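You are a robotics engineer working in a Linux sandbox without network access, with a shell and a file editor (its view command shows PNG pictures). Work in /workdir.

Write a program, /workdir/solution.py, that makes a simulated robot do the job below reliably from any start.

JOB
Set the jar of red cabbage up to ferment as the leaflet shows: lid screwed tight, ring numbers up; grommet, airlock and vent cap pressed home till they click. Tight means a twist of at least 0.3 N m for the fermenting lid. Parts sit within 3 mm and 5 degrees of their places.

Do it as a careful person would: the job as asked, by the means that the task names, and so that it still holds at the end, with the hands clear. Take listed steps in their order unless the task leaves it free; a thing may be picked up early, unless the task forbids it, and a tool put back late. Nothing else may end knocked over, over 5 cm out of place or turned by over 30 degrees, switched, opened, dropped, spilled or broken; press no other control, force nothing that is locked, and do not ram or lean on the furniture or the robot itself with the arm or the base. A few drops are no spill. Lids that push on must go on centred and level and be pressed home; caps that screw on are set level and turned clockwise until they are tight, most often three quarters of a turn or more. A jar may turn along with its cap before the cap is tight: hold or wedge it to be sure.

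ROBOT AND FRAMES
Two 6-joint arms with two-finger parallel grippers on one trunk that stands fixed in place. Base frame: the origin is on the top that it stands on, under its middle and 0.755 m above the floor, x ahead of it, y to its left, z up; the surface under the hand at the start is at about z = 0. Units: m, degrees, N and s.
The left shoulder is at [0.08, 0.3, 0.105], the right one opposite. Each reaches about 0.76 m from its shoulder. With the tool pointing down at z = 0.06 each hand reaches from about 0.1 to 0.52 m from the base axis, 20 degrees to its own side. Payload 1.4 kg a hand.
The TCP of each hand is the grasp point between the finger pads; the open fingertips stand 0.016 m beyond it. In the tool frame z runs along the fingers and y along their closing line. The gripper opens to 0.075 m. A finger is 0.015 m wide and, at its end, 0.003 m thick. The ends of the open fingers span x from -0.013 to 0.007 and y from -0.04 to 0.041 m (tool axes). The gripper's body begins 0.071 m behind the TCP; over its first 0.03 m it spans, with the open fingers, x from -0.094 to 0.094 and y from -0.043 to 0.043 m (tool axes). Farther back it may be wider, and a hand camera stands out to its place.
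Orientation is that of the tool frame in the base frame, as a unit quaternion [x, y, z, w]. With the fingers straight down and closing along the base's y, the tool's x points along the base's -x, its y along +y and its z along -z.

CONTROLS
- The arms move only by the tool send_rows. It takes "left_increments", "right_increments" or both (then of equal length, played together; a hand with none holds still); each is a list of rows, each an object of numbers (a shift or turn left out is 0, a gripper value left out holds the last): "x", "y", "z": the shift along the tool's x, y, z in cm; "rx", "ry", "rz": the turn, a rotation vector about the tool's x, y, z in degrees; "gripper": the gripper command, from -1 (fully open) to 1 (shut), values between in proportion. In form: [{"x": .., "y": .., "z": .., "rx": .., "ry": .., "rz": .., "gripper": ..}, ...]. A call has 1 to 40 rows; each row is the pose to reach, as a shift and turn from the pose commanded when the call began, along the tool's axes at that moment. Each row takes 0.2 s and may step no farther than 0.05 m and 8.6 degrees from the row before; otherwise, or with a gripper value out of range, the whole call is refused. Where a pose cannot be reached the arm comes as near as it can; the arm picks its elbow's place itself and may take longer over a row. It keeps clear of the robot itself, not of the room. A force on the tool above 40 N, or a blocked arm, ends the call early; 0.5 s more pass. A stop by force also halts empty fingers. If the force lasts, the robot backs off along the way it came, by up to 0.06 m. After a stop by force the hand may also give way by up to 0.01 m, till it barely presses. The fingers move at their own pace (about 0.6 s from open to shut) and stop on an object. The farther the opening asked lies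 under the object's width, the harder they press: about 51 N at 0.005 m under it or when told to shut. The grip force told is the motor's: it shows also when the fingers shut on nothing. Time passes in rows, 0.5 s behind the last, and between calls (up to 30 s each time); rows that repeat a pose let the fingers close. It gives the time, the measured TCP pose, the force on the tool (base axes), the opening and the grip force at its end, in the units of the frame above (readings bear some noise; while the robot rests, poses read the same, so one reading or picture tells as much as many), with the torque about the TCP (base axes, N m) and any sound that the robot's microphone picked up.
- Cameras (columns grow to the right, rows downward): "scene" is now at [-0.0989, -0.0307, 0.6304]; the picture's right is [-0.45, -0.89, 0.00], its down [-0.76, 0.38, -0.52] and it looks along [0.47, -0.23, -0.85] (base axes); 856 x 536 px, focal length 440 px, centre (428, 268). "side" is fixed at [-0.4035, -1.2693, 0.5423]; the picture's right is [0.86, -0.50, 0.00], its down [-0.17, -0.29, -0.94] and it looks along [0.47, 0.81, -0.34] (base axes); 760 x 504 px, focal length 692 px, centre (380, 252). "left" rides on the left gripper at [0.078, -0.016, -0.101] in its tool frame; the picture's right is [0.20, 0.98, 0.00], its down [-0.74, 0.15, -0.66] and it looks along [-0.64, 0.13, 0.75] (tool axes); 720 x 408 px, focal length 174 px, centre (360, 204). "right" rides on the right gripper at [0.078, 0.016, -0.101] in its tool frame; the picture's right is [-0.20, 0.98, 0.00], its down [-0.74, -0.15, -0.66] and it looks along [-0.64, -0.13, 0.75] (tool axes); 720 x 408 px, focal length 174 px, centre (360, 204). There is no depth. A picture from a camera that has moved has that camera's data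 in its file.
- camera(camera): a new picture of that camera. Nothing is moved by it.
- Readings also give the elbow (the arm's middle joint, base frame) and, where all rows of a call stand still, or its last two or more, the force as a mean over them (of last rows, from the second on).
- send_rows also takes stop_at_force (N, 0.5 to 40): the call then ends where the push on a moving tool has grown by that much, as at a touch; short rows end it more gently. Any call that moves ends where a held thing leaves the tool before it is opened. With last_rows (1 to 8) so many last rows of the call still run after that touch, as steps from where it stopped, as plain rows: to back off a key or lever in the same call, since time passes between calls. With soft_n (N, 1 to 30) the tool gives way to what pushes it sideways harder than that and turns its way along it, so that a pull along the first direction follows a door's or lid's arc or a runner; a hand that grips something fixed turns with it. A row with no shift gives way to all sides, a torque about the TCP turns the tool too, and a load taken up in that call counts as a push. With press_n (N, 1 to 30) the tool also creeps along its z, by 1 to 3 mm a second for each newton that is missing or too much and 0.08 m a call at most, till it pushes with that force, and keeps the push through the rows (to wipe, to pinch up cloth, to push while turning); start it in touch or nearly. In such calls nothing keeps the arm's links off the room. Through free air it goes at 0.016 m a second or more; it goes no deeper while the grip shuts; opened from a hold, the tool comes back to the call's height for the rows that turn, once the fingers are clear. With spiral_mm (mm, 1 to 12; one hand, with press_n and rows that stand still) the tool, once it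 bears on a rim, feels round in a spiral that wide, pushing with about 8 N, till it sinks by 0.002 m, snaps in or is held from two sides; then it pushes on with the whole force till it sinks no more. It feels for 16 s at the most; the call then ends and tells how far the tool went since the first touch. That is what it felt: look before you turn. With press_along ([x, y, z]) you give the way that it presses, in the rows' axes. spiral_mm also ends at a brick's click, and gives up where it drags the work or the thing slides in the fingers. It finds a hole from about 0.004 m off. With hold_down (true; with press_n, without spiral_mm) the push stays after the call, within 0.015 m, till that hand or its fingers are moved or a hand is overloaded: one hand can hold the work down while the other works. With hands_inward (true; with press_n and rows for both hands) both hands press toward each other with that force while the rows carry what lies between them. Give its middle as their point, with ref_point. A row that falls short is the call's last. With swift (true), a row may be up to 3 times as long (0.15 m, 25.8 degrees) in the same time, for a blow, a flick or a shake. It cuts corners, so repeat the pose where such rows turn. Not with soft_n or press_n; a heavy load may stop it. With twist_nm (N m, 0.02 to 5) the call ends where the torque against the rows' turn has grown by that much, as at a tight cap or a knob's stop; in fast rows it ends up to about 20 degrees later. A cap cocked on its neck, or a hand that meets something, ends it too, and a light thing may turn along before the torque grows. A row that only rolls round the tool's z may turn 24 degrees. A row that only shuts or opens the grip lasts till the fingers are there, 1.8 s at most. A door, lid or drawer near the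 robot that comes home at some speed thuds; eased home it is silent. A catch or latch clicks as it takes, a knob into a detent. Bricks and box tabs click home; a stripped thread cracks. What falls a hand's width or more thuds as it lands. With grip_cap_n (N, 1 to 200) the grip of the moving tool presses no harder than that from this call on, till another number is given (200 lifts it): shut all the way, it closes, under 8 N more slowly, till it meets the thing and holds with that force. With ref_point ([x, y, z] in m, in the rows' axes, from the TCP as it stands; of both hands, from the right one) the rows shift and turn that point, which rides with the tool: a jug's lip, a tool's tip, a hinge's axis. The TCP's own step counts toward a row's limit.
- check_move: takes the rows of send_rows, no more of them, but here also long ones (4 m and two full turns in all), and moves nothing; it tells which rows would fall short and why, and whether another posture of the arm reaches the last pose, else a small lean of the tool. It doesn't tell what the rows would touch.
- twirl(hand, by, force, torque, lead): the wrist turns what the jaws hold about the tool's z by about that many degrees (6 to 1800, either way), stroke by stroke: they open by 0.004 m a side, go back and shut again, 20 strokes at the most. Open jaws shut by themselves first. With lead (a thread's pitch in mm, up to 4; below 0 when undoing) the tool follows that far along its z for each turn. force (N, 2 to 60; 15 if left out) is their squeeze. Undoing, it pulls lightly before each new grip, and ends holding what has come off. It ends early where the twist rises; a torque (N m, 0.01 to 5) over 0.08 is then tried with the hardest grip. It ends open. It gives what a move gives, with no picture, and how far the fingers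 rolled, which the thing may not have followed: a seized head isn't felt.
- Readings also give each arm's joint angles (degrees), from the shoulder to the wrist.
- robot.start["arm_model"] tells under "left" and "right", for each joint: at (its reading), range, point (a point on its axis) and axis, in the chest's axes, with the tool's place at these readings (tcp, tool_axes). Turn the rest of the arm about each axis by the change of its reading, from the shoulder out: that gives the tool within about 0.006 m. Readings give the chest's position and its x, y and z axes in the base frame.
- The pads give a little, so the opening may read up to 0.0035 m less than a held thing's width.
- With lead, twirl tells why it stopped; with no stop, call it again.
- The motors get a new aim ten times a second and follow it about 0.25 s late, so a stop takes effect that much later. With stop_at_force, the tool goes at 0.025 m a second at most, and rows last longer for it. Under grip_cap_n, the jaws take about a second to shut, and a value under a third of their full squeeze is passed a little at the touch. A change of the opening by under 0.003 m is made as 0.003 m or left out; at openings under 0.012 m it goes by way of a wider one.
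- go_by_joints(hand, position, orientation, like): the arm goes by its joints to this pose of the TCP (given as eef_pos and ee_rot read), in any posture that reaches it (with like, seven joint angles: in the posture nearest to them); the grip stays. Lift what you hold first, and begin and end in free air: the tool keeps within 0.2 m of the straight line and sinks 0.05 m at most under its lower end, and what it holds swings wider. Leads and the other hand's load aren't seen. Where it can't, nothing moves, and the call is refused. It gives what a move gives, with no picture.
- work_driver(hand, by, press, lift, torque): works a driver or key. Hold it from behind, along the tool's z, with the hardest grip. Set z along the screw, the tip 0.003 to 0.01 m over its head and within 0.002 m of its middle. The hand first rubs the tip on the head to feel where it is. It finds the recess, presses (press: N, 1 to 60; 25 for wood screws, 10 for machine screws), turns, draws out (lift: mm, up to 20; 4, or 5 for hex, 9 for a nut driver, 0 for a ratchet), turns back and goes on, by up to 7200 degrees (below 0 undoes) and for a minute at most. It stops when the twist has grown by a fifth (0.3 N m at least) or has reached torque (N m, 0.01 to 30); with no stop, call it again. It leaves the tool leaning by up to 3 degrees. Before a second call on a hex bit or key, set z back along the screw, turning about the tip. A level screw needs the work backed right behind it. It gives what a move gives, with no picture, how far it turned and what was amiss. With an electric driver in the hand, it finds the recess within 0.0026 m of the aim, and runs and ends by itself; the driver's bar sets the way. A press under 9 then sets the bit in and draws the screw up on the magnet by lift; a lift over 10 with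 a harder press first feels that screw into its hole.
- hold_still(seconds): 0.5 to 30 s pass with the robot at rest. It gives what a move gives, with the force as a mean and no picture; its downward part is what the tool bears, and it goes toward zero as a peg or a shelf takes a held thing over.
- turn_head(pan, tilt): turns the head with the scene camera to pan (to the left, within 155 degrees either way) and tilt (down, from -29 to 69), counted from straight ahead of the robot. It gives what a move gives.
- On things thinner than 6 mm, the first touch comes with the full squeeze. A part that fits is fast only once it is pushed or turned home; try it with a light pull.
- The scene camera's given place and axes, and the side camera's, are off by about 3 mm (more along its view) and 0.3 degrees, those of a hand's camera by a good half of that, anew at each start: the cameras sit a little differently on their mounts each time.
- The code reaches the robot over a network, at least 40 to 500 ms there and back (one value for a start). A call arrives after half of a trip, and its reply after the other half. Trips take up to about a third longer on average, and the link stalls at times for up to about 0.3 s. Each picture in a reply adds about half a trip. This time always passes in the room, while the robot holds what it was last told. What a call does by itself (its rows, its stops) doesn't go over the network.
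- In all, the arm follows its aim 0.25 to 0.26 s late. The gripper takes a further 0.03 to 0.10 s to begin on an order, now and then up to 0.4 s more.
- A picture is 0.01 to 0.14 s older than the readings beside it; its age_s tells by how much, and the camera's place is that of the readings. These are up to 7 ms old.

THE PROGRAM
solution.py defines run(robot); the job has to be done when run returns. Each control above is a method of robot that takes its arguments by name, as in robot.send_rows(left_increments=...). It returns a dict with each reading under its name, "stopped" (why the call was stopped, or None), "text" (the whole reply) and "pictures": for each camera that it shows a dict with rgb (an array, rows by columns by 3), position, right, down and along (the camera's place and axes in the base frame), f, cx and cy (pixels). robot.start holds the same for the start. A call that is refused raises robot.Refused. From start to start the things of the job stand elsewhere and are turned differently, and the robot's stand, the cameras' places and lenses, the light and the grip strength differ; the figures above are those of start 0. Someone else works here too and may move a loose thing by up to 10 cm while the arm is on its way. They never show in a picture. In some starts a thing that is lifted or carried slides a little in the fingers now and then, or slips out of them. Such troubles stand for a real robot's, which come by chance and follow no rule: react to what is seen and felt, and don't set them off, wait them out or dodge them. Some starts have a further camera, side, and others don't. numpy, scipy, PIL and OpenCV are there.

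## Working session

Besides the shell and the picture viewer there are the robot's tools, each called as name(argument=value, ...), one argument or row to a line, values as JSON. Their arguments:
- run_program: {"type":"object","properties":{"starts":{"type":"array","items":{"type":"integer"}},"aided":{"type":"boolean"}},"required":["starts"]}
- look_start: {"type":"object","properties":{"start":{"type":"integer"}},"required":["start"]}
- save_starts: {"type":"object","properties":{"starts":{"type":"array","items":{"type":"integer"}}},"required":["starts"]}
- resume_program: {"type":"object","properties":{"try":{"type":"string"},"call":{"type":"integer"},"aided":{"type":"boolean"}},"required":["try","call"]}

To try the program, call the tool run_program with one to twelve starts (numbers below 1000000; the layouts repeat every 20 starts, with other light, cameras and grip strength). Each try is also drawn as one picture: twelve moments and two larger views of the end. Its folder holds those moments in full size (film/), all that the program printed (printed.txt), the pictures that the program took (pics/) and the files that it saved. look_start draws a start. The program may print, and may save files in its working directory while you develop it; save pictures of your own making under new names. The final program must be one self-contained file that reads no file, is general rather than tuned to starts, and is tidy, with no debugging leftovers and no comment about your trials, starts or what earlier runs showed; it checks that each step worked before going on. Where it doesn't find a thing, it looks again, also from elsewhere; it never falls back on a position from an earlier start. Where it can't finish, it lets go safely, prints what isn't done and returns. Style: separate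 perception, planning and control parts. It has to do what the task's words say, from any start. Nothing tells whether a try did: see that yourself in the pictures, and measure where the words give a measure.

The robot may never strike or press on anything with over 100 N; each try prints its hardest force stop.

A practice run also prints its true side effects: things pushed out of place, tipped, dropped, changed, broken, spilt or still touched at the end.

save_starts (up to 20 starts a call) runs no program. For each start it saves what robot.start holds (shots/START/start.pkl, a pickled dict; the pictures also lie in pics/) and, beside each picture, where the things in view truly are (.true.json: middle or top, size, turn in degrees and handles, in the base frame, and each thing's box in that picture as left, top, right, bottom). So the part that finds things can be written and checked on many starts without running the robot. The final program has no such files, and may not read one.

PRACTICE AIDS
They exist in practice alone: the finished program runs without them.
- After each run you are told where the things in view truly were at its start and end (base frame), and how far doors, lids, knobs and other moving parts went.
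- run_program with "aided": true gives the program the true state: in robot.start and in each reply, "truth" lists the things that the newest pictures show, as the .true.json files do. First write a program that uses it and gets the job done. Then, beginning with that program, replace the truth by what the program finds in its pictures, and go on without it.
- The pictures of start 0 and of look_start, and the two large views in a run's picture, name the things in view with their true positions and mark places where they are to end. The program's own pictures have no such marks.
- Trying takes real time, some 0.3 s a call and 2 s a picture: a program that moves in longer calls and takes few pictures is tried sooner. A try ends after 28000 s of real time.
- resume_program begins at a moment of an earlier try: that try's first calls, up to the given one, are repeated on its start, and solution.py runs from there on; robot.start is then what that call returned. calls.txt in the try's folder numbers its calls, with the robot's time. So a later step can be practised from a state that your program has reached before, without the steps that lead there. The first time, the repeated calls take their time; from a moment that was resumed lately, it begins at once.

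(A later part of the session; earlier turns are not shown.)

```bash
cd /workdir && cat src/p0_geometry.py src/p1_things.py src/p1_z_parts.py
```

```text
"""Sets a jar of red cabbage up to ferment, in the order of its leaflet.

The file has five parts: geometry, models (of the things and the robot), perception, planning
and control. The job itself is put together from them at the end.

Lengths are in metres and angles in radians, except in tables marked mm. The world frame has its
origin on the table under the middle of the board, x across the board and z up.
"""
import copy

import cv2
import numpy as np
from scipy.linalg import block_diag
from scipy.sparse.csgraph import dijkstra
from scipy.spatial import ConvexHull
from scipy.spatial.transform import Rotation

# ======================================================================================
# Geometry
# ======================================================================================

MM = 1e-3
DEG = np.pi / 180
UP = np.array([0.0, 0.0, 1.0])
X, Y, Z = 0, 1, 2


def norm(v):
    return np.linalg.norm(v, axis=-1)


def unit(v):
    return v / (norm(v)[..., None] + 1e-12)


def dot(a, b):
    return (a * b).sum(-1)


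def angle_between(a, b):
    return np.arccos(np.clip(dot(unit(a), unit(b)), -1, 1))


def pose(place=(0, 0, 0), axes=np.eye(3)):
    """4 x 4 pose(s) from a place and a rotation matrix."""
    place, axes = np.asarray(place, float), np.asarray(axes, float)
    out = np.zeros(np.broadcast_shapes(place.shape[:-1], axes.shape[:-2]) + (4, 4))
    out[..., :3, :3], out[..., :3, 3], out[..., 3, 3] = axes, place, 1
    return out


def turn(axis, angle):
    """Pose(s) of a turn about the X, Y or Z axis."""
    i, j = (axis + 1) % 3, (axis + 2) % 3
    out = np.zeros(np.shape(angle) + (4, 4))
    out[..., axis, axis] = out[..., 3, 3] = 1
    out[..., i, i] = out[..., j, j] = np.cos(angle)
    out[..., j, i] = np.sin(angle)
    out[..., i, j] = -out[..., j, i]
    return out


def inverse(T):
    axes = np.swapaxes(T[..., :3, :3], -1, -2)
    return pose(-(axes @ T[..., :3, 3:])[..., 0], axes)


def apply(T, points):
    """Points (n x 3) carried by one pose or by each of many."""
    return np.asarray(points, float) @ np.swapaxes(T[..., :3, :3], -1, -2) + T[..., None, :3, 3]


def spin(vector):
    """Rotation matrix of a rotation vector."""
    return cv2.Rodrigues(np.asarray(vector, float))[0]


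def spin_vector(axes):
    return Rotation.from_matrix(axes).as_rotvec()


def nudged(T, step):
    """A pose shifted by step[:3] and turned about its own origin by step[3:], in world axes."""
    return pose(T[:3, 3] + step[:3], spin(step[3:]) @ T[:3, :3])


def difference(A, B):
    """The step that nudges pose B to pose A."""
    return np.r_[A[:3, 3] - B[:3, 3], spin_vector(A[:3, :3] @ B[:3, :3].T)]


def along_axis(place, axis):
    """A pose whose z is the given axis and whose y is level."""
    axis = unit(np.asarray(axis, float))
    side = np.cross(UP, axis)
    side = unit(side) if norm(side) > 1e-6 else np.array([0.0, 1.0, 0.0])
    return pose(place, np.c_[np.cross(side, axis), side, axis])


def grid(*values):
    """Every combination of the values, as one flat array for each."""
    return [a.ravel() for a in np.meshgrid(*values, indexing="ij")]


def spread_of(place, tilt):
    """The covariance of a pose from the spread of its place and of its tilt."""
    return np.diag(np.r_[np.broadcast_to(place, 3), np.broadcast_to(tilt, 3)] ** 2)


def robust_weight(residual, scale):
    return 1 / (1 + (residual / scale) ** 2) ** 2


class Block:
    """A convex body, kept as its corners and the planes that bound it."""

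    def __init__(self, corners, planes=None):
        self.corners = np.asarray(corners, float)
        if planes is None:
            planes = np.unique(np.round(ConvexHull(self.corners).equations, 6), axis=0)
        self.planes = planes

    @classmethod
    def box(cls, xs, ys, zs):
        """From its spans in mm."""
        return cls(np.transpose(grid(xs, ys, zs)) * MM)

    @classmethod
    def drum(cls, x, y, radius, zs):
        """An upright cylinder, in mm."""
        around, z = grid(np.arange(10) * np.pi / 5, zs)
        return cls(np.c_[x + radius * np.cos(around), y + radius * np.sin(around), z] * MM)

    def moved(self, T):
        return Block(apply(T, self.corners), self.planes @ inverse(T))

    def distance(self, points):
        """How far points lie outside; near the corners it errs on the short side."""
        return (points @ self.planes[:, :3].T + self.planes[:, 3]).max(-1)

    def hides(self, eye, points):
        """Which points lie behind the body as seen from the eye."""
        height = self.planes[:, :3] @ eye + self.planes[:, 3]
        rate = (points - eye) @ self.planes[:, :3].T
        crossing = -height / np.where(np.abs(rate) < 1e-12, 1e-12, rate)
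        enter = np.where(rate < 0, crossing, 0).max(-1)
        leave = np.where(rate < 0, 1, crossing).min(-1)
        return enter < leave


# ======================================================================================
# Models: the board and what is fixed to it
# ======================================================================================

BOARD_HALF = np.array([120, 310]) * MM
BOARD_TOP = 12 * MM
BOARD_COLOUR = np.array([110.0, 122.0, 106.0])
JAR_RIM = 136 * MM
WORK_AREA = np.array([290, 620]) * MM
LEAFLET_FACE = np.array([(266.8, -140, 3.3), (266.8, 280.4, 3.3), (418.1, 280.4, 265.6), (418.1, -140, 265.6)]) * MM

BOARD = Block.box((-120, 120), (-310, 310), (-10, 12))
HOLDER = Block.box((-56, 56), (-56, 56), (0, 38))
CABBAGE = Block.box((-44, 44), (-44, 44), (12, 95))
GLASS = Block.drum(0, 0, 50, (90, 138))
SOCKETS = [Block.drum(50, -120, 17, (0, 32)), Block.drum(-69, -201, 15, (0, 20))]
BACKDROP = [Block.box((258, 700), (-900, 900), (0, 130)), Block.box((300, 700), (-900, 900), (0, 450))]
HEAD_POST = Block.drum(-20, 0, 70, (0, 700))


def board_edges(eye):
    """Lines (from, to, side on which it is darker) that can be seen from the eye whatever the
    stage of the job: the outlines of board, holder and leaflet."""
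    lines = []
    for k, sign in zip(*grid((X, Y), (-1, 1))):
        out, run = np.eye(3)[k] * sign, np.eye(3)[1 - k]
        if eye @ out > BOARD_HALF[k]:
            middle, dark = out * (BOARD_HALF[k] - 0.4 * MM) + 11.2 * MM * UP, out - UP
        else:
            middle = out * (BOARD_HALF[k] - 2.4 * MM) + 10 * MM * UP
            dark = unit(np.cross(eye - middle, run))
            dark *= np.sign(dark @ out)
            middle += 2 * MM * dark
        lines.append((middle - run * BOARD_HALF[1 - k], middle + run * BOARD_HALF[1 - k], dark))
        if eye @ out > 70 * MM:
            middle = (55.6 * out + 36.6 * UP) * MM
            lines.append((middle - run * 52 * MM, middle + run * 52 * MM, out - UP))
    for a, b in zip(LEAFLET_FACE, np.roll(LEAFLET_FACE, -1, 0)):
        lines.append((a, b, unit(a + b - 2 * LEAFLET_FACE.mean(0))))
    return lines


# ======================================================================================
# Models: the parts
# ======================================================================================

class Shape:
    """A solid of revolution, given by its section (radius, height in mm; anticlockwise).
    Its frame lies on its axis at half its height, with z toward the end that is to be on top."""

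    def __init__(self, section):
        section = np.array(section, float) * MM
        self.radius, self.height = section.max(0)
        self.section = section - (0, self.height / 2)
        self.reach = norm(self.section).max()
        self.normals = unit(np.roll(self.section, -1, 0) - self.section)[:, ::-1] * (1, -1)
        self.cell = 0.25 * MM
        self.filled = np.zeros((int(self.radius / self.cell) + 3, int(self.height / self.cell) + 5), np.uint8)
        cv2.fillPoly(self.filled, [np.round(section[:, ::-1] / self.cell + (2, 0)).astype(np.int32)], 1)
        self.outlines = {}
        around, k = grid(np.arange(12) * np.pi / 6, np.flatnonzero(section[:, 0] > 0))
        self.corners = self.revolve(self.section[k], around)

    @staticmethod
    def revolve(in_section, around):
        radius, height = np.moveaxis(np.asarray(in_section), -1, 0)
        return np.stack(np.broadcast_arrays(radius * np.cos(around), radius * np.sin(around), height), -1)

    def contains(self, points):
        i = np.minimum(norm(points[..., :2]) / self.cell + 0.5, self.filled.shape[0] - 1).astype(int)
        j = np.clip((points[..., 2] + self.height / 2) / self.cell + 2.5, 0, self.filled.shape[1] - 1).astype(int)
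        return self.filled[i, j] > 0

    def distance(self, points):
        """How far points (in the shape's frame) lie outside the solid."""
        flat = np.stack([norm(points[..., :2]), points[..., 2]], -1)[..., None, :] - self.section
        sides = np.roll(self.section, -1, 0) - self.section
        share = np.clip(dot(flat, sides) / dot(sides, sides), 0, 1)
        return norm(flat - share[..., None] * sides).min(-1) * np.where(self.contains(points), -1, 1)

    def outline(self, T, eye):
        """The edges that show from the eye when the shape has pose T: their points, runs and outward
        directions in the world, and which of them lie against the background."""
        local = apply(inverse(T), [eye])[0]
        key = (round(np.arctan2(local[2], norm(local[:2])) / (2 * DEG)), round(np.log(norm(local)) / 0.15))
        if key not in self.outlines:
            self.outlines[key] = self.trace(self.revolve(
                np.exp(key[1] * 0.15) * np.array([np.cos(key[0] * 2 * DEG), np.sin(key[0] * 2 * DEG)]), 0))
        points, runs, outs, outer = self.outlines[key]
        T = T @ turn(Z, np.arctan2(local[1], local[0]))
        return apply(T, points), runs @ T[:3, :3].T, outs @ T[:3, :3].T, outer

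    def trace(self, eye):
        """Rims and flanks as seen from an eye in the shape's x-z plane."""
        spacing = np.clip(self.reach / 11, 1.2 * MM, 3.5 * MM)
        found = []
        for i, (corner, normal) in enumerate(zip(self.section, self.normals)):
            before, after = self.normals[i - 1], self.section[(i + 1) % len(self.section)]
            if corner[0] > 0 and before[0] * normal[1] - before[1] * normal[0] > 0:
                around = np.linspace(0, 2 * np.pi, max(14, int(2 * np.pi * corner[0] / spacing)), endpoint=False)
                points = self.revolve(corner, around)
                faces = sum(dot(self.revolve(n, around), eye - points) > 0 for n in (before, normal))
                sharp = (faces == 1) | ((faces == 2) & (before @ normal < 0.5))
                found.append([a[sharp] for a in (points, self.revolve((1, 0), around + np.pi / 2),
                                                 self.revolve(unit(before + normal), around), faces == 1)])
            grazing = (normal @ corner - normal[1] * eye[2]) / (normal[0] * eye[0] + 1e-12)
            if normal[0] > 0.05 and abs(grazing) < 1:
                count = max(1, int(norm(after - corner) / spacing))
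                share, around = grid((np.arange(count) + 0.5) / count, np.arccos(grazing) * np.array([-1, 1]))
                found.append([self.revolve(corner + share[:, None] * (after - corner), around),
                              self.revolve(unit(after - corner), around), self.revolve(normal, around), share > 0])
        points, runs, outs, rims = (np.concatenate(column) for column in zip(*found))
        rays = unit(eye - points)[:, None] * np.arange(0, 2 * self.reach, 0.8 * MM)[:, None]
        hidden = self.contains((points + 0.6 * MM * outs)[:, None] + rays).any(1)
        outer = rims & ~self.contains((points + 1.5 * MM * outs)[:, None] - rays).any(1)
        return [a[~hidden] for a in (points, runs, outs, outer)]


class Solid:
    """A shape at a pose; it serves wherever a Block does."""

    def __init__(self, shape, T):
        self.shape, self.T = shape, T
        self.corners = apply(T, shape.corners)

    def moved(self, T):
        return Solid(self.shape, T @ self.T)

    def distance(self, points):
        local = apply(inverse(self.T), points)
        distance = norm(local) - self.shape.reach
        near = distance < 30 * MM
        distance[near] = self.shape.distance(local[near])
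        return distance

    def hides(self, eye, points):
        eye, points = apply(inverse(self.T), [eye])[0], apply(inverse(self.T), points)
        rays, reach = unit(points - eye), self.shape.reach
        near = norm(np.cross(rays, eye)) < reach
        lengths = -dot(rays[near], eye)[:, None] + np.arange(-reach, reach, 1 * MM)
        inside = self.shape.contains(eye + rays[near, None] * lengths[..., None])
        near[near] = (inside & (lengths < norm(points[near] - eye)[:, None])).any(1)
        return near


class Colour:
    """A range of colours: middle and spread of log(red/green), log(blue/green) and log(brightness),
    and how the first two drift with the third."""

    def __init__(self, middle, spread, drift):
        self.middle = np.float32(middle)
        self.whiten = np.float32(np.array([(1, 0, 0), (0, 1, 0), (-drift[0], -drift[1], 1)]) / spread)

    @staticmethod
    def of(rgb):
        red, green, blue = np.moveaxis(np.maximum(rgb, 0) + 6, -1, 0)
        return np.log(np.stack([red / green, blue / green, (red + green + blue) / 360], -1))

    def misfit(self, colours):
        return np.square((colours - self.middle) @ self.whiten) @ np.ones(3, np.float32)


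GROUNDS = (Colour((-0.09, -0.16, -0.3), (0.022, 0.03, 0.35), (-0.06, 0.11)),
           Colour((0.43, -0.35, -0.95), (0.1, 0.11, 0.4), (-0.2, 0.12)))


class Part:
    """What is known of a part beforehand."""

    def __init__(self, name, section, colour):
        self.name, self.shape, self.colour = name, Shape(section), colour


PLATE = Part("press plate", [(0, 0), (35.1, 0), (35.1, 2.6), (6.2, 2.6), (6.2, 42), (0, 42)],
             Colour((-0.41, -0.72, -0.5), (0.065, 0.11, 0.4), (0.08, 0.34)))
WEIGHT = Part("stoneware weight", [(7.1, 0), (33, 0), (33, 12.5), (12.9, 12.5), (12.9, 31), (7.1, 31)],
              Colour((0.115, -0.325, -0.15), (0.03, 0.036, 0.35), (-0.06, 0.14)))
LID = Part("fermenting lid", [(7.2, 16), (41.5, 16), (41.5, 0), (44.9, 0), (44.9, 19), (21.5, 19), (21.5, 37.7),
                              (15.8, 37.7), (15.8, 49), (7.2, 49)],
           Colour((0.04, -0.12, 0.05), (0.027, 0.032, 0.33), (-0.06, 0.11)))
RING = Part("day counter ring", [(16.55, 0), (25.9, 0), (25.9, 10), (16.55, 10)],
            Colour((-0.39, 0.35, -0.6), (0.13, 0.11, 0.55), (0.21, -0.12)))
GROMMET = Part("grommet", [(4.6, 0), (6.2, 0), (6.2, 9.5), (11.6, 9.5), (11.6, 17), (4.6, 17)],
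               Colour((0.05, -0.085, -1.6), (0.05, 0.055, 0.38), (-0.04, 0.04)))
AIRLOCK = Part("airlock", [(0, 0), (2.3, 0), (3.9, 2.7), (3.9, 14.8), (8.2, 14.8), (8.2, 19.4), (15, 26.2), (15, 77),
                           (14, 77), (14, 30), (0, 30)],
               Colour((-0.04, -0.05, 0.3), (0.03, 0.027, 0.24), (-0.03, 0.06)))
FLOAT = Part("airlock float", [(0, 26.5), (8.7, 26.5), (8.7, 0), (9.9, 0), (9.9, 28), (0, 28)],
             Colour((0.245, -1.25, -0.35), (0.055, 0.25, 0.45), (-0.04, 0.16)))
CAP = Part("vent cap", [(0, 8), (16.5, 8), (16.5, 0), (19.1, 0), (19.1, 11), (0, 11)],
           Colour((1.1, -0.22, -0.55), (0.17, 0.06, 0.42), (-0.11, 0.14)))
PARTS = (PLATE, WEIGHT, LID, RING, GROMMET, AIRLOCK, FLOAT, CAP)
JAR = Part("jar", [(38.1, 0), (39.6, 0), (39.6, 2.2), (38.1, 2.2)],
           Colour((0.02, -0.09, 0.15), (0.07, 0.05, 0.3), (0, 0.05)))
JAR_WALL = Solid(Shape([(37.5, 0), (54, 0), (54, 20), (41, 28), (40, 42), (37.5, 42)]), pose((0, 0, 116 * MM)))


class Step:
    """How a part is held and where it goes. Heights are in mm: `tips` is that of the fingertips
    over the part's foot; `entry` and `seat` are those of its foot over the foot of its base, where
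    the two begin to overlap and where it is home. `play` is how well it has to be centred."""

    def __init__(self, part, width, tips, leans, squeeze, base, entry, seat, play, finish):
        self.part, self.base, self.finish = part, base, finish
        self.leans, self.squeeze = np.array(leans) * DEG, squeeze
        self.width, self.tips, self.entry, self.seat, self.play = np.array([width, tips, entry, seat, play]) * MM

    def goal(self, base_pose, height):
        """The part's pose with its foot at a height over the foot of its base."""
        return base_pose @ pose((0, 0, height + (self.part.shape.height - self.base.shape.height) / 2))

    def offset(self, base_pose, part_pose):
        """Where the part's foot is, in the axes of its base and from the foot of that."""
        foot = apply(inverse(base_pose) @ part_pose, [(0, 0, -self.part.shape.height / 2)])[0]
        return foot + (0, 0, self.base.shape.height / 2)


LEAFLET = (
    Step(PLATE, 12.4, 24, (15, 8, 22, 0, 30), 30, JAR, 2.2, -36, 1.0, "set"),
    Step(WEIGHT, 25.8, 16, (15, 8, 22, 0, 30), 50, PLATE, 42, 2.6, 0.5, "set"),
    Step(LID, 43, 22, (12, 18, 6, 25), 50, JAR, 2.2, -13.8, 0.6, "screw"),
    Step(RING, 51.8, 2, (18, 12, 25, 6, 32), 25, LID, 49, 37.7, 0.45, "set"),
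    Step(GROMMET, 23.2, 10.5, (18, 12, 25, 6, 32), 30, LID, 49, 39.5, 0.5, "click"),
    Step(AIRLOCK, 30, 42, (), 30, GROMMET, 17, 2.2, 0.9, "click"),
    Step(FLOAT, 19.8, 14, (30, 24, 36, 18), 15, AIRLOCK, 77, 40, 1.2, "drop"),
    Step(CAP, 38.2, 2, (30, 24, 36, 18), 25, AIRLOCK, 77, 69, 0.6, "click"),
)
```

```bash
cd /workdir && cat src/p2_robot.py src/p3_views.py
```

```text
# ======================================================================================
# Models: the robot
# ======================================================================================

SIDES = ("left", "right")
JOINT_AXES = (Z, Y, Y, Y, Z, X)
FULL_OPENING = 75 * MM

# One finger in the tool frame, with its pad on y = 0 (mm).
FINGER = np.array([(7, 0, 16), (-3, 0, 16), (7, 3, 16), (-3, 3, 16), (9.5, 0, -2), (10, 0, -68), (9.5, 25, -66),
                   (9.5, 19, -47), (-13, 0, 5), (-64, 0, -68), (-55, 20, -68)]) * MM
FINGERS = {sign: Block(FINGER * (1, sign, 1)) for sign in (-1, 1)}
HAND_BODY = [Block.box((-84, -2), (-54, 54), (-102, -64)), Block.drum(-44, 0, 33, (-200, -100))]
HAND_CAMERA = [Block.box((60, 96), (-34, 34), (-122, -88)), Block.box((-20, 70), (-22, 22), (-150, -112))]
ARM_LINKS = {0: Block.drum(0, 0, 55, (-105, 40)),
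             1: Block.box((-30, 295), (-42, 42), (-36, 36)),
             2: Block.box((-30, 285), (-40, 40), (-30, 75)),
             3: Block.box((-30, 105), (-40, 40), (-55, 55))}


FINGER_BACK = np.array([(-4.1, -1.9, 8), (-51.2, 1.1, -45)]) * MM
FINGER_FRONT = np.array([(7, 1.5, 14), (9.6, 2.8, -2), (10.1, 5, -17), (9.6, 11.8, -32), (9.2, 18.1, -46)]) * MM


def finger_edges(eye):
    """The outlines of the open fingers, in the tool frame, as the hand's camera sees them."""
    lines = []
    for sign in (-1, 1):
        for corners, out in ((FINGER_BACK, -1), (FINGER_FRONT, 1)):
            corners = (corners + (0, FULL_OPENING / 2, 0)) * (1, sign, 1)
            lines += [(a, b, (0, out * sign, 0)) for a, b in zip(corners, corners[1:])]
    return lines


class Arm:
    """Kinematics of one arm as its motors tell them, in the robot's base frame.

    The joints are a turn about the vertical, three about parallel level axes, a sideways swing
    and a roll. Their angles count from the arm stretched out along x.
    """

    def __init__(self, model, chest):
        live = [i for i, axis in enumerate(model["axis"]) if any(axis)]
        point = np.array(model["point"])[live] + chest
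        axis = unit(np.array(model["axis"])[live])
        at = np.array(model["at"])[live] * DEG
        wrist = point[4] + axis[4] * dot(point[5] - point[4], axis[4])
        self.start_pose = pose(np.array(model["tcp"]) + chest,
                               Rotation.from_matrix(np.transpose(model["tool_axes"])).as_matrix())
        self.foot = np.r_[point[0, :2], point[1, 2]]
        heading = np.arctan2(-axis[1, 0], axis[1, 1])
        spans = np.diff([self.foot, point[1], point[2], point[3], wrist], axis=0) @ turn(Z, heading)[:3, :3]
        pitch = np.arctan2(-spans[1:, 2], spans[1:, 0])
        self.links = np.r_[0, np.hypot(spans[:, 0], spans[:, 2]), 0]
        self.tool = np.eye(4)
        swing = np.arcsin(dot(self.start_pose[:3, 2], axis[1]))
        q = np.r_[heading, pitch[0], np.diff(pitch), swing, 0]
        sign = np.sign([dot(frame[:3, k], a) for frame, k, a in zip(self.chain(q), JOINT_AXES, axis)])
        q[5] = sign[5] * at[5]
        self.tool = inverse(self.chain(q)[-1]) @ self.start_pose
        ends = (np.array(model["range"])[live] * DEG - at[:, None]) * sign[:, None] + q[:, None]
        self.low, self.high = ends.min(1), ends.max(1)
        self.low[2] = max(self.low[2], 12 * DEG)

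    def chain(self, q):
        """The frames of the six links and of the tool."""
        frames = [pose(self.foot)]
        for i, axis in enumerate(JOINT_AXES):
            joint = turn(axis, q[..., i])
            joint[..., 0, 3] = self.links[i]
            frames.append(frames[-1] @ joint)
        return frames[1:] + [frames[-1] @ self.tool]

    def forward(self, q):
        return self.chain(q)[-1]

    def joints_for(self, T):
        """Joint angles (elbow up) for tool pose(s); NaN where the arm is too short."""
        wrist = T @ inverse(self.tool)
        offset = wrist[..., :3, 3] - self.foot
        heading = np.arctan2(offset[..., 1], offset[..., 0])
        axes = turn(Z, -heading) @ wrist
        swing = np.arcsin(np.clip(axes[..., 1, 0], -1, 1))
        pitch = np.arctan2(-axes[..., 2, 0], axes[..., 0, 0])
        rest = turn(Z, -swing) @ turn(Y, -pitch) @ axes
        _, shoulder, upper, fore, last, _ = self.links
        out = norm(offset[..., :2]) - shoulder - last * np.cos(pitch)
        down = -offset[..., 2] - last * np.sin(pitch)
        bend = (out ** 2 + down ** 2 - upper ** 2 - fore ** 2) / (2 * upper * fore)
        elbow = np.arccos(np.where(np.abs(bend) < 1, bend, np.nan))
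        lift = np.arctan2(down, out) - np.arctan2(fore * np.sin(elbow), upper + fore * np.cos(elbow))
        return np.stack([heading, lift, elbow, pitch - lift - elbow, swing,
                         np.arctan2(rest[..., 2, 1], rest[..., 1, 1])], -1)

    def margin(self, q):
        """The angle left to the nearest joint limit."""
        return np.nan_to_num(np.minimum(q - self.low, self.high - q).min(-1), nan=-1.0)

    @staticmethod
    def jacobian(frames, point):
        """Shift of a point that rides with the tool, and the tool's turn, for each joint's turn."""
        axes = np.stack([f[..., :3, k] for f, k in zip(frames, JOINT_AXES)], -2)
        levers = point[..., None, :] - np.stack([f[..., :3, 3] for f in frames[:6]], -2)
        return np.swapaxes(np.concatenate([np.cross(axes, levers), axes], -1), -1, -2)


class CameraModel:
    """An uncertain state that turns a reading into a camera's true pose."""

    def __init__(self, state, spread):
        self.state, self.first_cov = state, np.diag(np.square(spread))
        self.cov = self.first_cov.copy()

    def predict(self, reading):
        """The camera's world pose and its covariance."""
        T, by_state = self.camera(reading, self.state)
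        return T, by_state @ self.cov @ by_state.T

    def learn(self, camera, measured, information, pull):
        """Takes in what a picture tells, as normal equations for a step from the measured pose.
        A surprise makes the model less sure of what it knew before."""
        for doubt in (0.001, 0.02, 0.2, 1.0):
            state, prior = self.state, np.linalg.inv(self.cov + doubt * self.first_cov)
            for _ in range(3):
                T, by_state = camera(state)
                total = prior + by_state.T @ information @ by_state
                state = state + np.linalg.solve(total, by_state.T @ (pull + information @ difference(measured, T))
                                                + prior @ (self.state - state))
            if (state - self.state) @ prior @ (state - self.state) < 12:
                break
        self.state, self.cov = state, np.linalg.inv(total)


class HeadModel(CameraModel):
    """Where the scene camera truly is, given where it is said to be."""

    def __init__(self, base):
        super().__init__(np.zeros(6), np.repeat([4 * MM, 0.4 * DEG], 3))
        self.base = base

    def expect(self, told):
        self.cov += 0.02 * self.first_cov
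        return told

    def camera(self, told, state):
        """The camera's world pose and its derivative by the state."""
        T = self.base @ told
        return T @ nudged(np.eye(4), state), np.kron(np.eye(2), T[:3, :3])


class ArmModel(CameraModel):
    """Where an arm truly is, given its readings. Every picture of its camera refines the state:
    offsets of the joints, their sag under gravity, their play, and the poses of foot and camera."""

    OFFSET, SAG, PLAY, FOOT, MOUNT = (slice(i, i + 6) for i in range(0, 30, 6))
    PLAY_SPREAD = np.array([0.15, 0.06, 0.06, 0.12, 0.12, 0.15]) * DEG

    def __init__(self, arm, base, told_camera):
        self.arm, self.base = arm, base
        self.mount = inverse(arm.start_pose) @ told_camera
        self.seen_at = arm.joints_for(arm.start_pose)
        state = np.zeros(30)
        state[self.OFFSET] = np.array([0, 0.25, 0.9, 0, 0, 0]) * DEG
        state[self.SAG] = np.array([0, 0.5, -1.2, 3.5, 4.5, 1.5]) * DEG
        state[self.FOOT] = (0, 0, 0, 0, -1 * DEG, 0)
        super().__init__(state, np.r_[np.array([0.7, 0.7, 0.7, 3, 1.5, 4]) * DEG,
                                      np.array([0.1, 1, 1, 1.5, 1.5, 1.5]) * DEG, self.PLAY_SPREAD,
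                                      np.array([6, 6, 3]) * MM, np.array([0.4, 0.5, 0.5]) * DEG,
                                      np.array([1.7, 1.7, 2.5]) * MM, [0.2 * DEG] * 3])

    def lever(self, q):
        frames = self.arm.chain(q)
        return -self.arm.jacobian(frames, frames[-1][..., :3, 3])[..., 2, :]

    def bend(self, q, state):
        return state[self.OFFSET] + state[self.PLAY] + state[self.SAG] * self.lever(q)

    def stand(self, state):
        foot = pose(self.arm.foot)
        return self.base @ nudged(foot, state[self.FOOT]) @ inverse(foot)

    def chain(self, q, state=None):
        """World frames of the links and the tool at these readings."""
        state = self.state if state is None else state
        stand = self.stand(state)
        return [stand @ frame for frame in self.arm.chain(q + self.bend(q, state))]

    def tool(self, q):
        return self.chain(q)[-1]

    def joints_for(self, T):
        """The readings at which the tool has the given world pose(s)."""
        true = self.arm.joints_for(inverse(self.stand(self.state)) @ T)
        return true - self.bend(true - self.bend(true, self.state), self.state)

    def lens(self, state=None):
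        """The camera's pose in the tool frame."""
        return self.mount @ nudged(np.eye(4), (self.state if state is None else state)[self.MOUNT])

    def mounting(self, state):
        """That pose and its derivative by the state."""
        T = self.lens(state)
        return T, np.hstack([np.zeros((6, 24)), np.kron(np.eye(2), T[:3, :3])])

    def expect(self, q):
        """Gets ready for a new picture: the play of the joints that have moved is unknown again."""
        kept = np.ones(30)
        kept[self.PLAY] = np.exp(-np.abs(q - self.seen_at) / (np.array([1, 8, 8, 8, 8, 8]) * DEG) - 0.03)
        self.state *= kept
        self.cov *= np.outer(kept, kept)
        self.cov[self.PLAY, self.PLAY] += np.diag((1 - kept[self.PLAY] ** 2) * self.PLAY_SPREAD ** 2)
        self.seen_at = q
        return q

    def camera(self, q, state):
        """The camera's world pose and its derivative by the state."""
        frames = self.chain(q, state)
        T = frames[-1] @ self.lens(state)
        by_joint = self.arm.jacobian(frames, T[:3, 3])
        by_foot = np.eye(6)
        by_foot[:3, 3:] = np.cross(T[:3, 3] - frames[0][:3, 3], np.eye(3))
        return T, np.hstack([by_joint, by_joint * self.lever(q), by_joint,
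                             by_foot @ np.kron(np.eye(2), self.base[:3, :3]), np.kron(np.eye(2), T[:3, :3])])

    def blocks(self, q, opening, with_camera=True):
        """The arm's bodies in the world."""
        frames = self.chain(q)
        hand = [finger.moved(pose((0, sign * opening / 2, 0))) for sign, finger in FINGERS.items()] + HAND_BODY
        hand += HAND_CAMERA if with_camera else []
        return [b.moved(frames[-1]) for b in hand] + [b.moved(frames[i]) for i, b in ARM_LINKS.items()]


# ======================================================================================
# Perception: pictures and where they were taken from
# ======================================================================================

class View:
    """A picture, the world pose of its camera, and the bodies that hide things from it."""

    def __init__(self, name, picture):
        self.name = name
        self.image = picture["rgb"].astype(np.float32)
        self.size = np.array(self.image.shape[1::-1])
        self.focal = picture["f"]
        self.centre = np.array([picture["cx"], picture["cy"]]) - 0.5
        axes = np.c_[picture["right"], picture["down"], picture["along"]]
        self.told = pose(picture["position"], Rotation.from_matrix(axes).as_matrix())
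        self.T = self.told
        self.blocks = []
        self.maps = {}

    @property
    def eye(self):
        return self.T[:3, 3]

    def project(self, points, T=None):
        local = apply(inverse(self.T if T is None else T), points)
        return local[..., :2] / np.maximum(local[..., 2:], 1e-3) * self.focal + self.centre

    def depth(self, points):
        return (points - self.eye) @ self.T[:3, 2]

    def frames(self, points, border=4):
        """Which points lie in the picture."""
        at = self.project(points)
        return (self.depth(points) > 0.02) & ((at > border) & (at < self.size - 1 - border)).all(-1)

    def sees(self, points, more=()):
        """Which points lie in the picture with nothing known in front of them."""
        seen = self.frames(points)
        for block in (*self.blocks, *more):
            seen &= ~block.hides(self.eye, points)
        return seen

    @staticmethod
    def sample(image, at):
        flat = at.reshape(-1, at.shape[-2], 2).astype(np.float32)
        values = cv2.remap(image, flat, None, cv2.INTER_LINEAR, borderMode=cv2.BORDER_REPLICATE)
        return values.reshape(at.shape[:-1] + image.shape[2:])

    def greenness(self):
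        """Tells board and leaflet from the wooden table, whatever the light."""
        smooth = cv2.GaussianBlur(self.image, (0, 0), 1.0) + 4
        return np.log(smooth[..., 1] / smooth[..., 0])

    def across(self, points, runs, outs):
        """Where edges appear, and the direction in the picture that leads out across them."""
        at = self.project(points)
        normal = unit(self.project(points + 1e-4 * runs) - at)[:, ::-1] * (1, -1)
        return at, normal * np.sign(dot(self.project(points + 1e-4 * outs) - at, normal))[:, None]

    def profiles(self, image, at, normal, offsets):
        """The image along short lines across edges, each a mean of three side by side."""
        line = at[:, None] + offsets[:, None] * normal[:, None]
        run = (normal[:, ::-1] * (1, -1))[:, None]
        return sum(self.sample(image, line + k * run) for k in (-1, 0, 1)) / 3

    def slope(self, points, normal):
        """Pixels that a point moves along the normal for each metre that it moves in the world."""
        local = apply(inverse(self.T), points)
        rate = np.c_[normal, -dot(normal, local[:, :2]) / local[:, 2]] * (self.focal / local[:, 2:])
        return rate @ self.T[:3, :3].T


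def peak(score, offsets, reach):
    """The best offset of each row, between samples, favouring those near zero; and its score."""
    best = (score * np.exp(-0.5 * (offsets / reach) ** 2))[:, 1:-1].argmax(1) + 1
    before, at, after = (score[np.arange(len(score)), best + k] for k in (-1, 0, 1))
    shift = np.clip((before - after) / np.minimum(before - 2 * at + after, -1e-9) / 2, -1, 1)
    return offsets[best] + shift * (offsets[1] - offsets[0]), np.where(at >= np.maximum(before, after) * 0.9, at, 0)


def spread_along(lines, spacing):
    """Points along lines, with each one's run, outward direction and the number of its line."""
    parts = []
    for number, (a, b, out) in enumerate(lines):
        count = max(2, int(norm(b - a) / spacing))
        parts.append((a + (b - a) * np.linspace(0.04, 0.96, count)[:, None], np.tile(unit(b - a), (count, 1)),
                      np.tile(out, (count, 1)), np.full(count, number)))
    return [np.concatenate(column) for column in zip(*parts)]


def brightness_edges(view, points, runs, outs, reach):
    """Finds where it gets darker across the given edges. Gives which were found, where, and their normals."""
    if "brightness" not in view.maps:
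        view.maps["brightness"] = view.image @ np.array([0, 0.6, 0.4], np.float32)
    at, normal = view.across(points, runs, outs)
    offsets = np.arange(-reach - 1, reach + 1.1, 0.5)
    level = view.profiles(view.maps["brightness"], at, normal, offsets)
    offset, fall = peak(level[:, :-2] - level[:, 2:], offsets[1:-1], reach)
    return fall > np.maximum(3, 0.05 * level.mean(1)), at + offset[:, None] * normal, normal


def colour_edges(view, points, runs, outs, reach):
    """The same for the edges of something dull grey against any other colour."""
    at, normal = view.across(points, runs, outs)
    offsets = np.arange(-reach - 2, reach + 2.1, 0.5)
    rgb = view.profiles(view.image, at, normal, offsets)
    grey = np.exp(-np.square(np.ptp(rgb, axis=-1) / 25) - np.square(rgb.mean(-1) / 110))
    offset, change = peak(norm(rgb[:, 5:-3] - rgb[:, 3:-5]) * grey[:, :-8], offsets[4:-4], reach)
    return change > 2.5, at + offset[:, None] * normal, normal


def find_board(view):
    """The board's rough pose in the base frame, from a picture whose pose is taken as told."""
    cell, count = 5 * MM, 300
    middle = np.array([0.3, 0.0, BOARD_TOP])
    x, y = grid(*[(np.arange(count) - count / 2) * cell] * 2)
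    size = np.round(2 * BOARD_HALF[::-1] / cell).astype(int)
    green, best = view.greenness(), (0.0, None)
    green = np.clip(green - np.percentile(green, 96), -0.5, 0) + 0.25

    def summed(image, grow):
        return cv2.boxFilter(image, -1, tuple(int(s) for s in size + grow), normalize=False,
                             borderType=cv2.BORDER_CONSTANT)

    for yaw in np.arange(-90, 90, 3) * DEG:
        frame = pose(middle) @ turn(Z, yaw)
        points = apply(frame, np.c_[x, y, 0 * x]).reshape(count, count, 3)
        level = view.sample(green, view.project(points)) * view.frames(points)
        score = (summed(level, 0) - 0.8 * (summed(level, 12) - summed(level, 0))) / size.prod()
        index = np.unravel_index(score.argmax(), score.shape)
        if score[index] > best[0]:
            best = score[index], pose(points[index] * (1, 1, 0), frame[:3, :3])
    return best[1] if best[0] > 0.08 else None


def lock_on(view, cov, rng):
    """A pose near the view's own under which the board's outline roughly fits the picture."""
    points, runs, outs, _ = spread_along(board_edges(view.eye), 15 * MM)
    seen = view.sees(points)
    if seen.sum() < 10:
        return view.T
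    normal = view.across(points[seen], runs[seen], outs[seen])[1]
    green, mean, spread = view.greenness(), np.zeros(6), cov * 1.5
    for width in (16, 10, 6, 4, 3):
        steps = rng.multivariate_normal(mean, spread, 400)
        tried = pose(view.eye + steps[:, :3], Rotation.from_rotvec(steps[:, 3:]).as_matrix() @ view.T[:3, :3])
        at = view.project(points[seen], tried)
        framed = ((at > 0) & (at < view.size)).all(-1)
        smooth = cv2.GaussianBlur(green, (0, 0), width / 3)
        step = view.sample(smooth, at - width / 2 * normal) - view.sample(smooth, at + width / 2 * normal)
        score = np.where(framed, np.clip(step, -0.2, 0.5), 0.15).mean(1) - 0.002 * dot(steps, steps @ np.linalg.inv(cov))
        elite = steps[np.argsort(-score)[:30]]
        mean, spread = elite.mean(0), np.cov(elite.T) + 0.1 * spread
    return nudged(view.T, mean)


def fit_lines(view, lines_from, find_edges, spacing, guess, cov, reaches):
    """Moves the view to where known lines fall on edges of its picture. Gives the share of them
    that fit and the normal equations for a further step."""
    prior = np.linalg.inv(cov)
    for reach in reaches:
        edges = spread_along(lines_from(view.eye), spacing)
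        seen = view.sees(edges[0])
        if seen.sum() < 15:
            return 0.0, None, None
        points, runs, outs, line = (column[seen] for column in edges)
        found, target, normal = find_edges(view, points, runs, outs, reach)
        variance = 0.6 ** 2 + 0.25 ** 2 * np.bincount(line)[line]
        for again in (True, True, True, False):
            misses = dot(target - view.project(points), normal)
            slope = view.slope(points, normal)
            rows = -np.c_[slope, np.cross(points - view.eye, slope)]
            weight = found * robust_weight(misses, 0.45 * reach) / variance
            information, pull = rows.T @ (rows * weight[:, None]), rows.T @ (weight * misses)
            if again:
                view.T = nudged(view.T, np.linalg.solve(information + prior, pull + prior @ difference(guess, view.T)))
    return np.mean(found & (np.abs(misses) < 0.7)), information, pull


def localise(view, model, reading, rng):
    """Sets the view's pose from the fixed edges in it and teaches the camera's model what they show."""
    guess, cov = model.predict(reading)
    doubt = np.sqrt(np.diag(cov))
    view.T, cov = guess, cov + spread_of(2 * MM, 0.3 * DEG)
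    if (doubt[3:].max() + doubt[:3].max() / 0.3) * view.focal > 4:
        view.T = lock_on(view, cov, rng)
    view.fit, information, pull = fit_lines(view, board_edges, brightness_edges, 8 * MM, guess, cov, (6, 4, 3, 2))
    if view.fit > 0.5:
        model.learn(lambda state: model.camera(reading, state), view.T, information, pull)
    view.T, view.cov = model.predict(reading)
    view.cov = 2 * view.cov + spread_of(0.4 * MM, 0.08 * DEG)


def check_mount(view, model):
    """Teaches an arm's model how its camera is mounted, from the open fingers in the picture."""
    view, guess = copy.copy(view), model.lens()
    view.T, view.blocks = guess, []
    cov = model.first_cov[model.MOUNT, model.MOUNT] * 1.5
    share, information, pull = fit_lines(view, finger_edges, colour_edges, 1.5 * MM, guess, cov, (10, 7, 5, 3, 2))
    if share > 0.7:
        model.learn(model.mounting, view.T, information / 3, pull / 3)


def board_gain(view):
    """Gains for red, green and blue that give the board its own colour, if enough of it is seen."""
    x, y = grid(np.linspace(-1, 1, 12) * (BOARD_HALF[X] - 0.01), np.linspace(-1, 1, 30) * (BOARD_HALF[Y] - 0.01))
    points = np.c_[x, y, np.full(len(x), BOARD_TOP)]
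    points = points[view.sees(points)]
    if len(points) < 30:
        return None
    colours = view.sample(view.image, view.project(points)) + 1
    level = colours.mean(1, keepdims=True)
    colour = np.median(colours / level, 0) * np.percentile(level, 65)
    return (BOARD_COLOUR / colour).astype(np.float32)


class Sight:
    """Turns pictures into views with known poses and even colours."""

    def __init__(self, arms, start_pictures):
        self.arms = arms
        self.told = {side: View(side, start_pictures[side]).told for side in SIDES}
        self.models = {}
        self.gains = {name: [] for name in (*SIDES, "scene")}
        self.rng = np.random.default_rng(0)

    def anchor(self, picture):
        """Fixes the world frame to the board in a scene picture. Tells whether that worked."""
        view = View("scene", picture)
        board = find_board(view)
        if board is None:
            return False
        model = HeadModel(inverse(board))
        model.cov *= 9
        view.T, view.blocks = model.predict(view.told)[0], [HOLDER, CABBAGE, GLASS]
        localise(view, model, view.told, self.rng)
        if view.fit < 0.5:
            return False
        board = view.told @ inverse(view.T)
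        base = inverse(pose(board[:3, 3] * (1, 1, 0)) @ turn(Z, np.arctan2(board[1, 0], board[0, 0])))
        self.base = base
        self.models = {side: ArmModel(self.arms[side], base, self.told[side]) for side in SIDES}
        self.models["scene"] = HeadModel(base)
        return True

    def view(self, name, picture, joints, openings, things=()):
        view, model = View(name, picture), self.models[name]
        reading = model.expect(view.told if name == "scene" else joints[name])

        def opaque():
            arms = [self.models[side].blocks(joints[side], openings[side], side != name) for side in SIDES]
            return [HOLDER, CABBAGE, *arms[0], *arms[1]]

        if name != "scene" and openings[name] > FULL_OPENING - 1 * MM:
            check_mount(view, model)
        view.blocks = [*opaque(), GLASS, *things]
        localise(view, model, reading, self.rng)
        gain = board_gain(view) if view.fit > 0.5 else None
        if gain is not None:
            self.gains[name].append(gain)
        if self.gains[name]:
            view.image = view.image * np.median(self.gains[name], 0)
        view.blocks = opaque()
        return view
```

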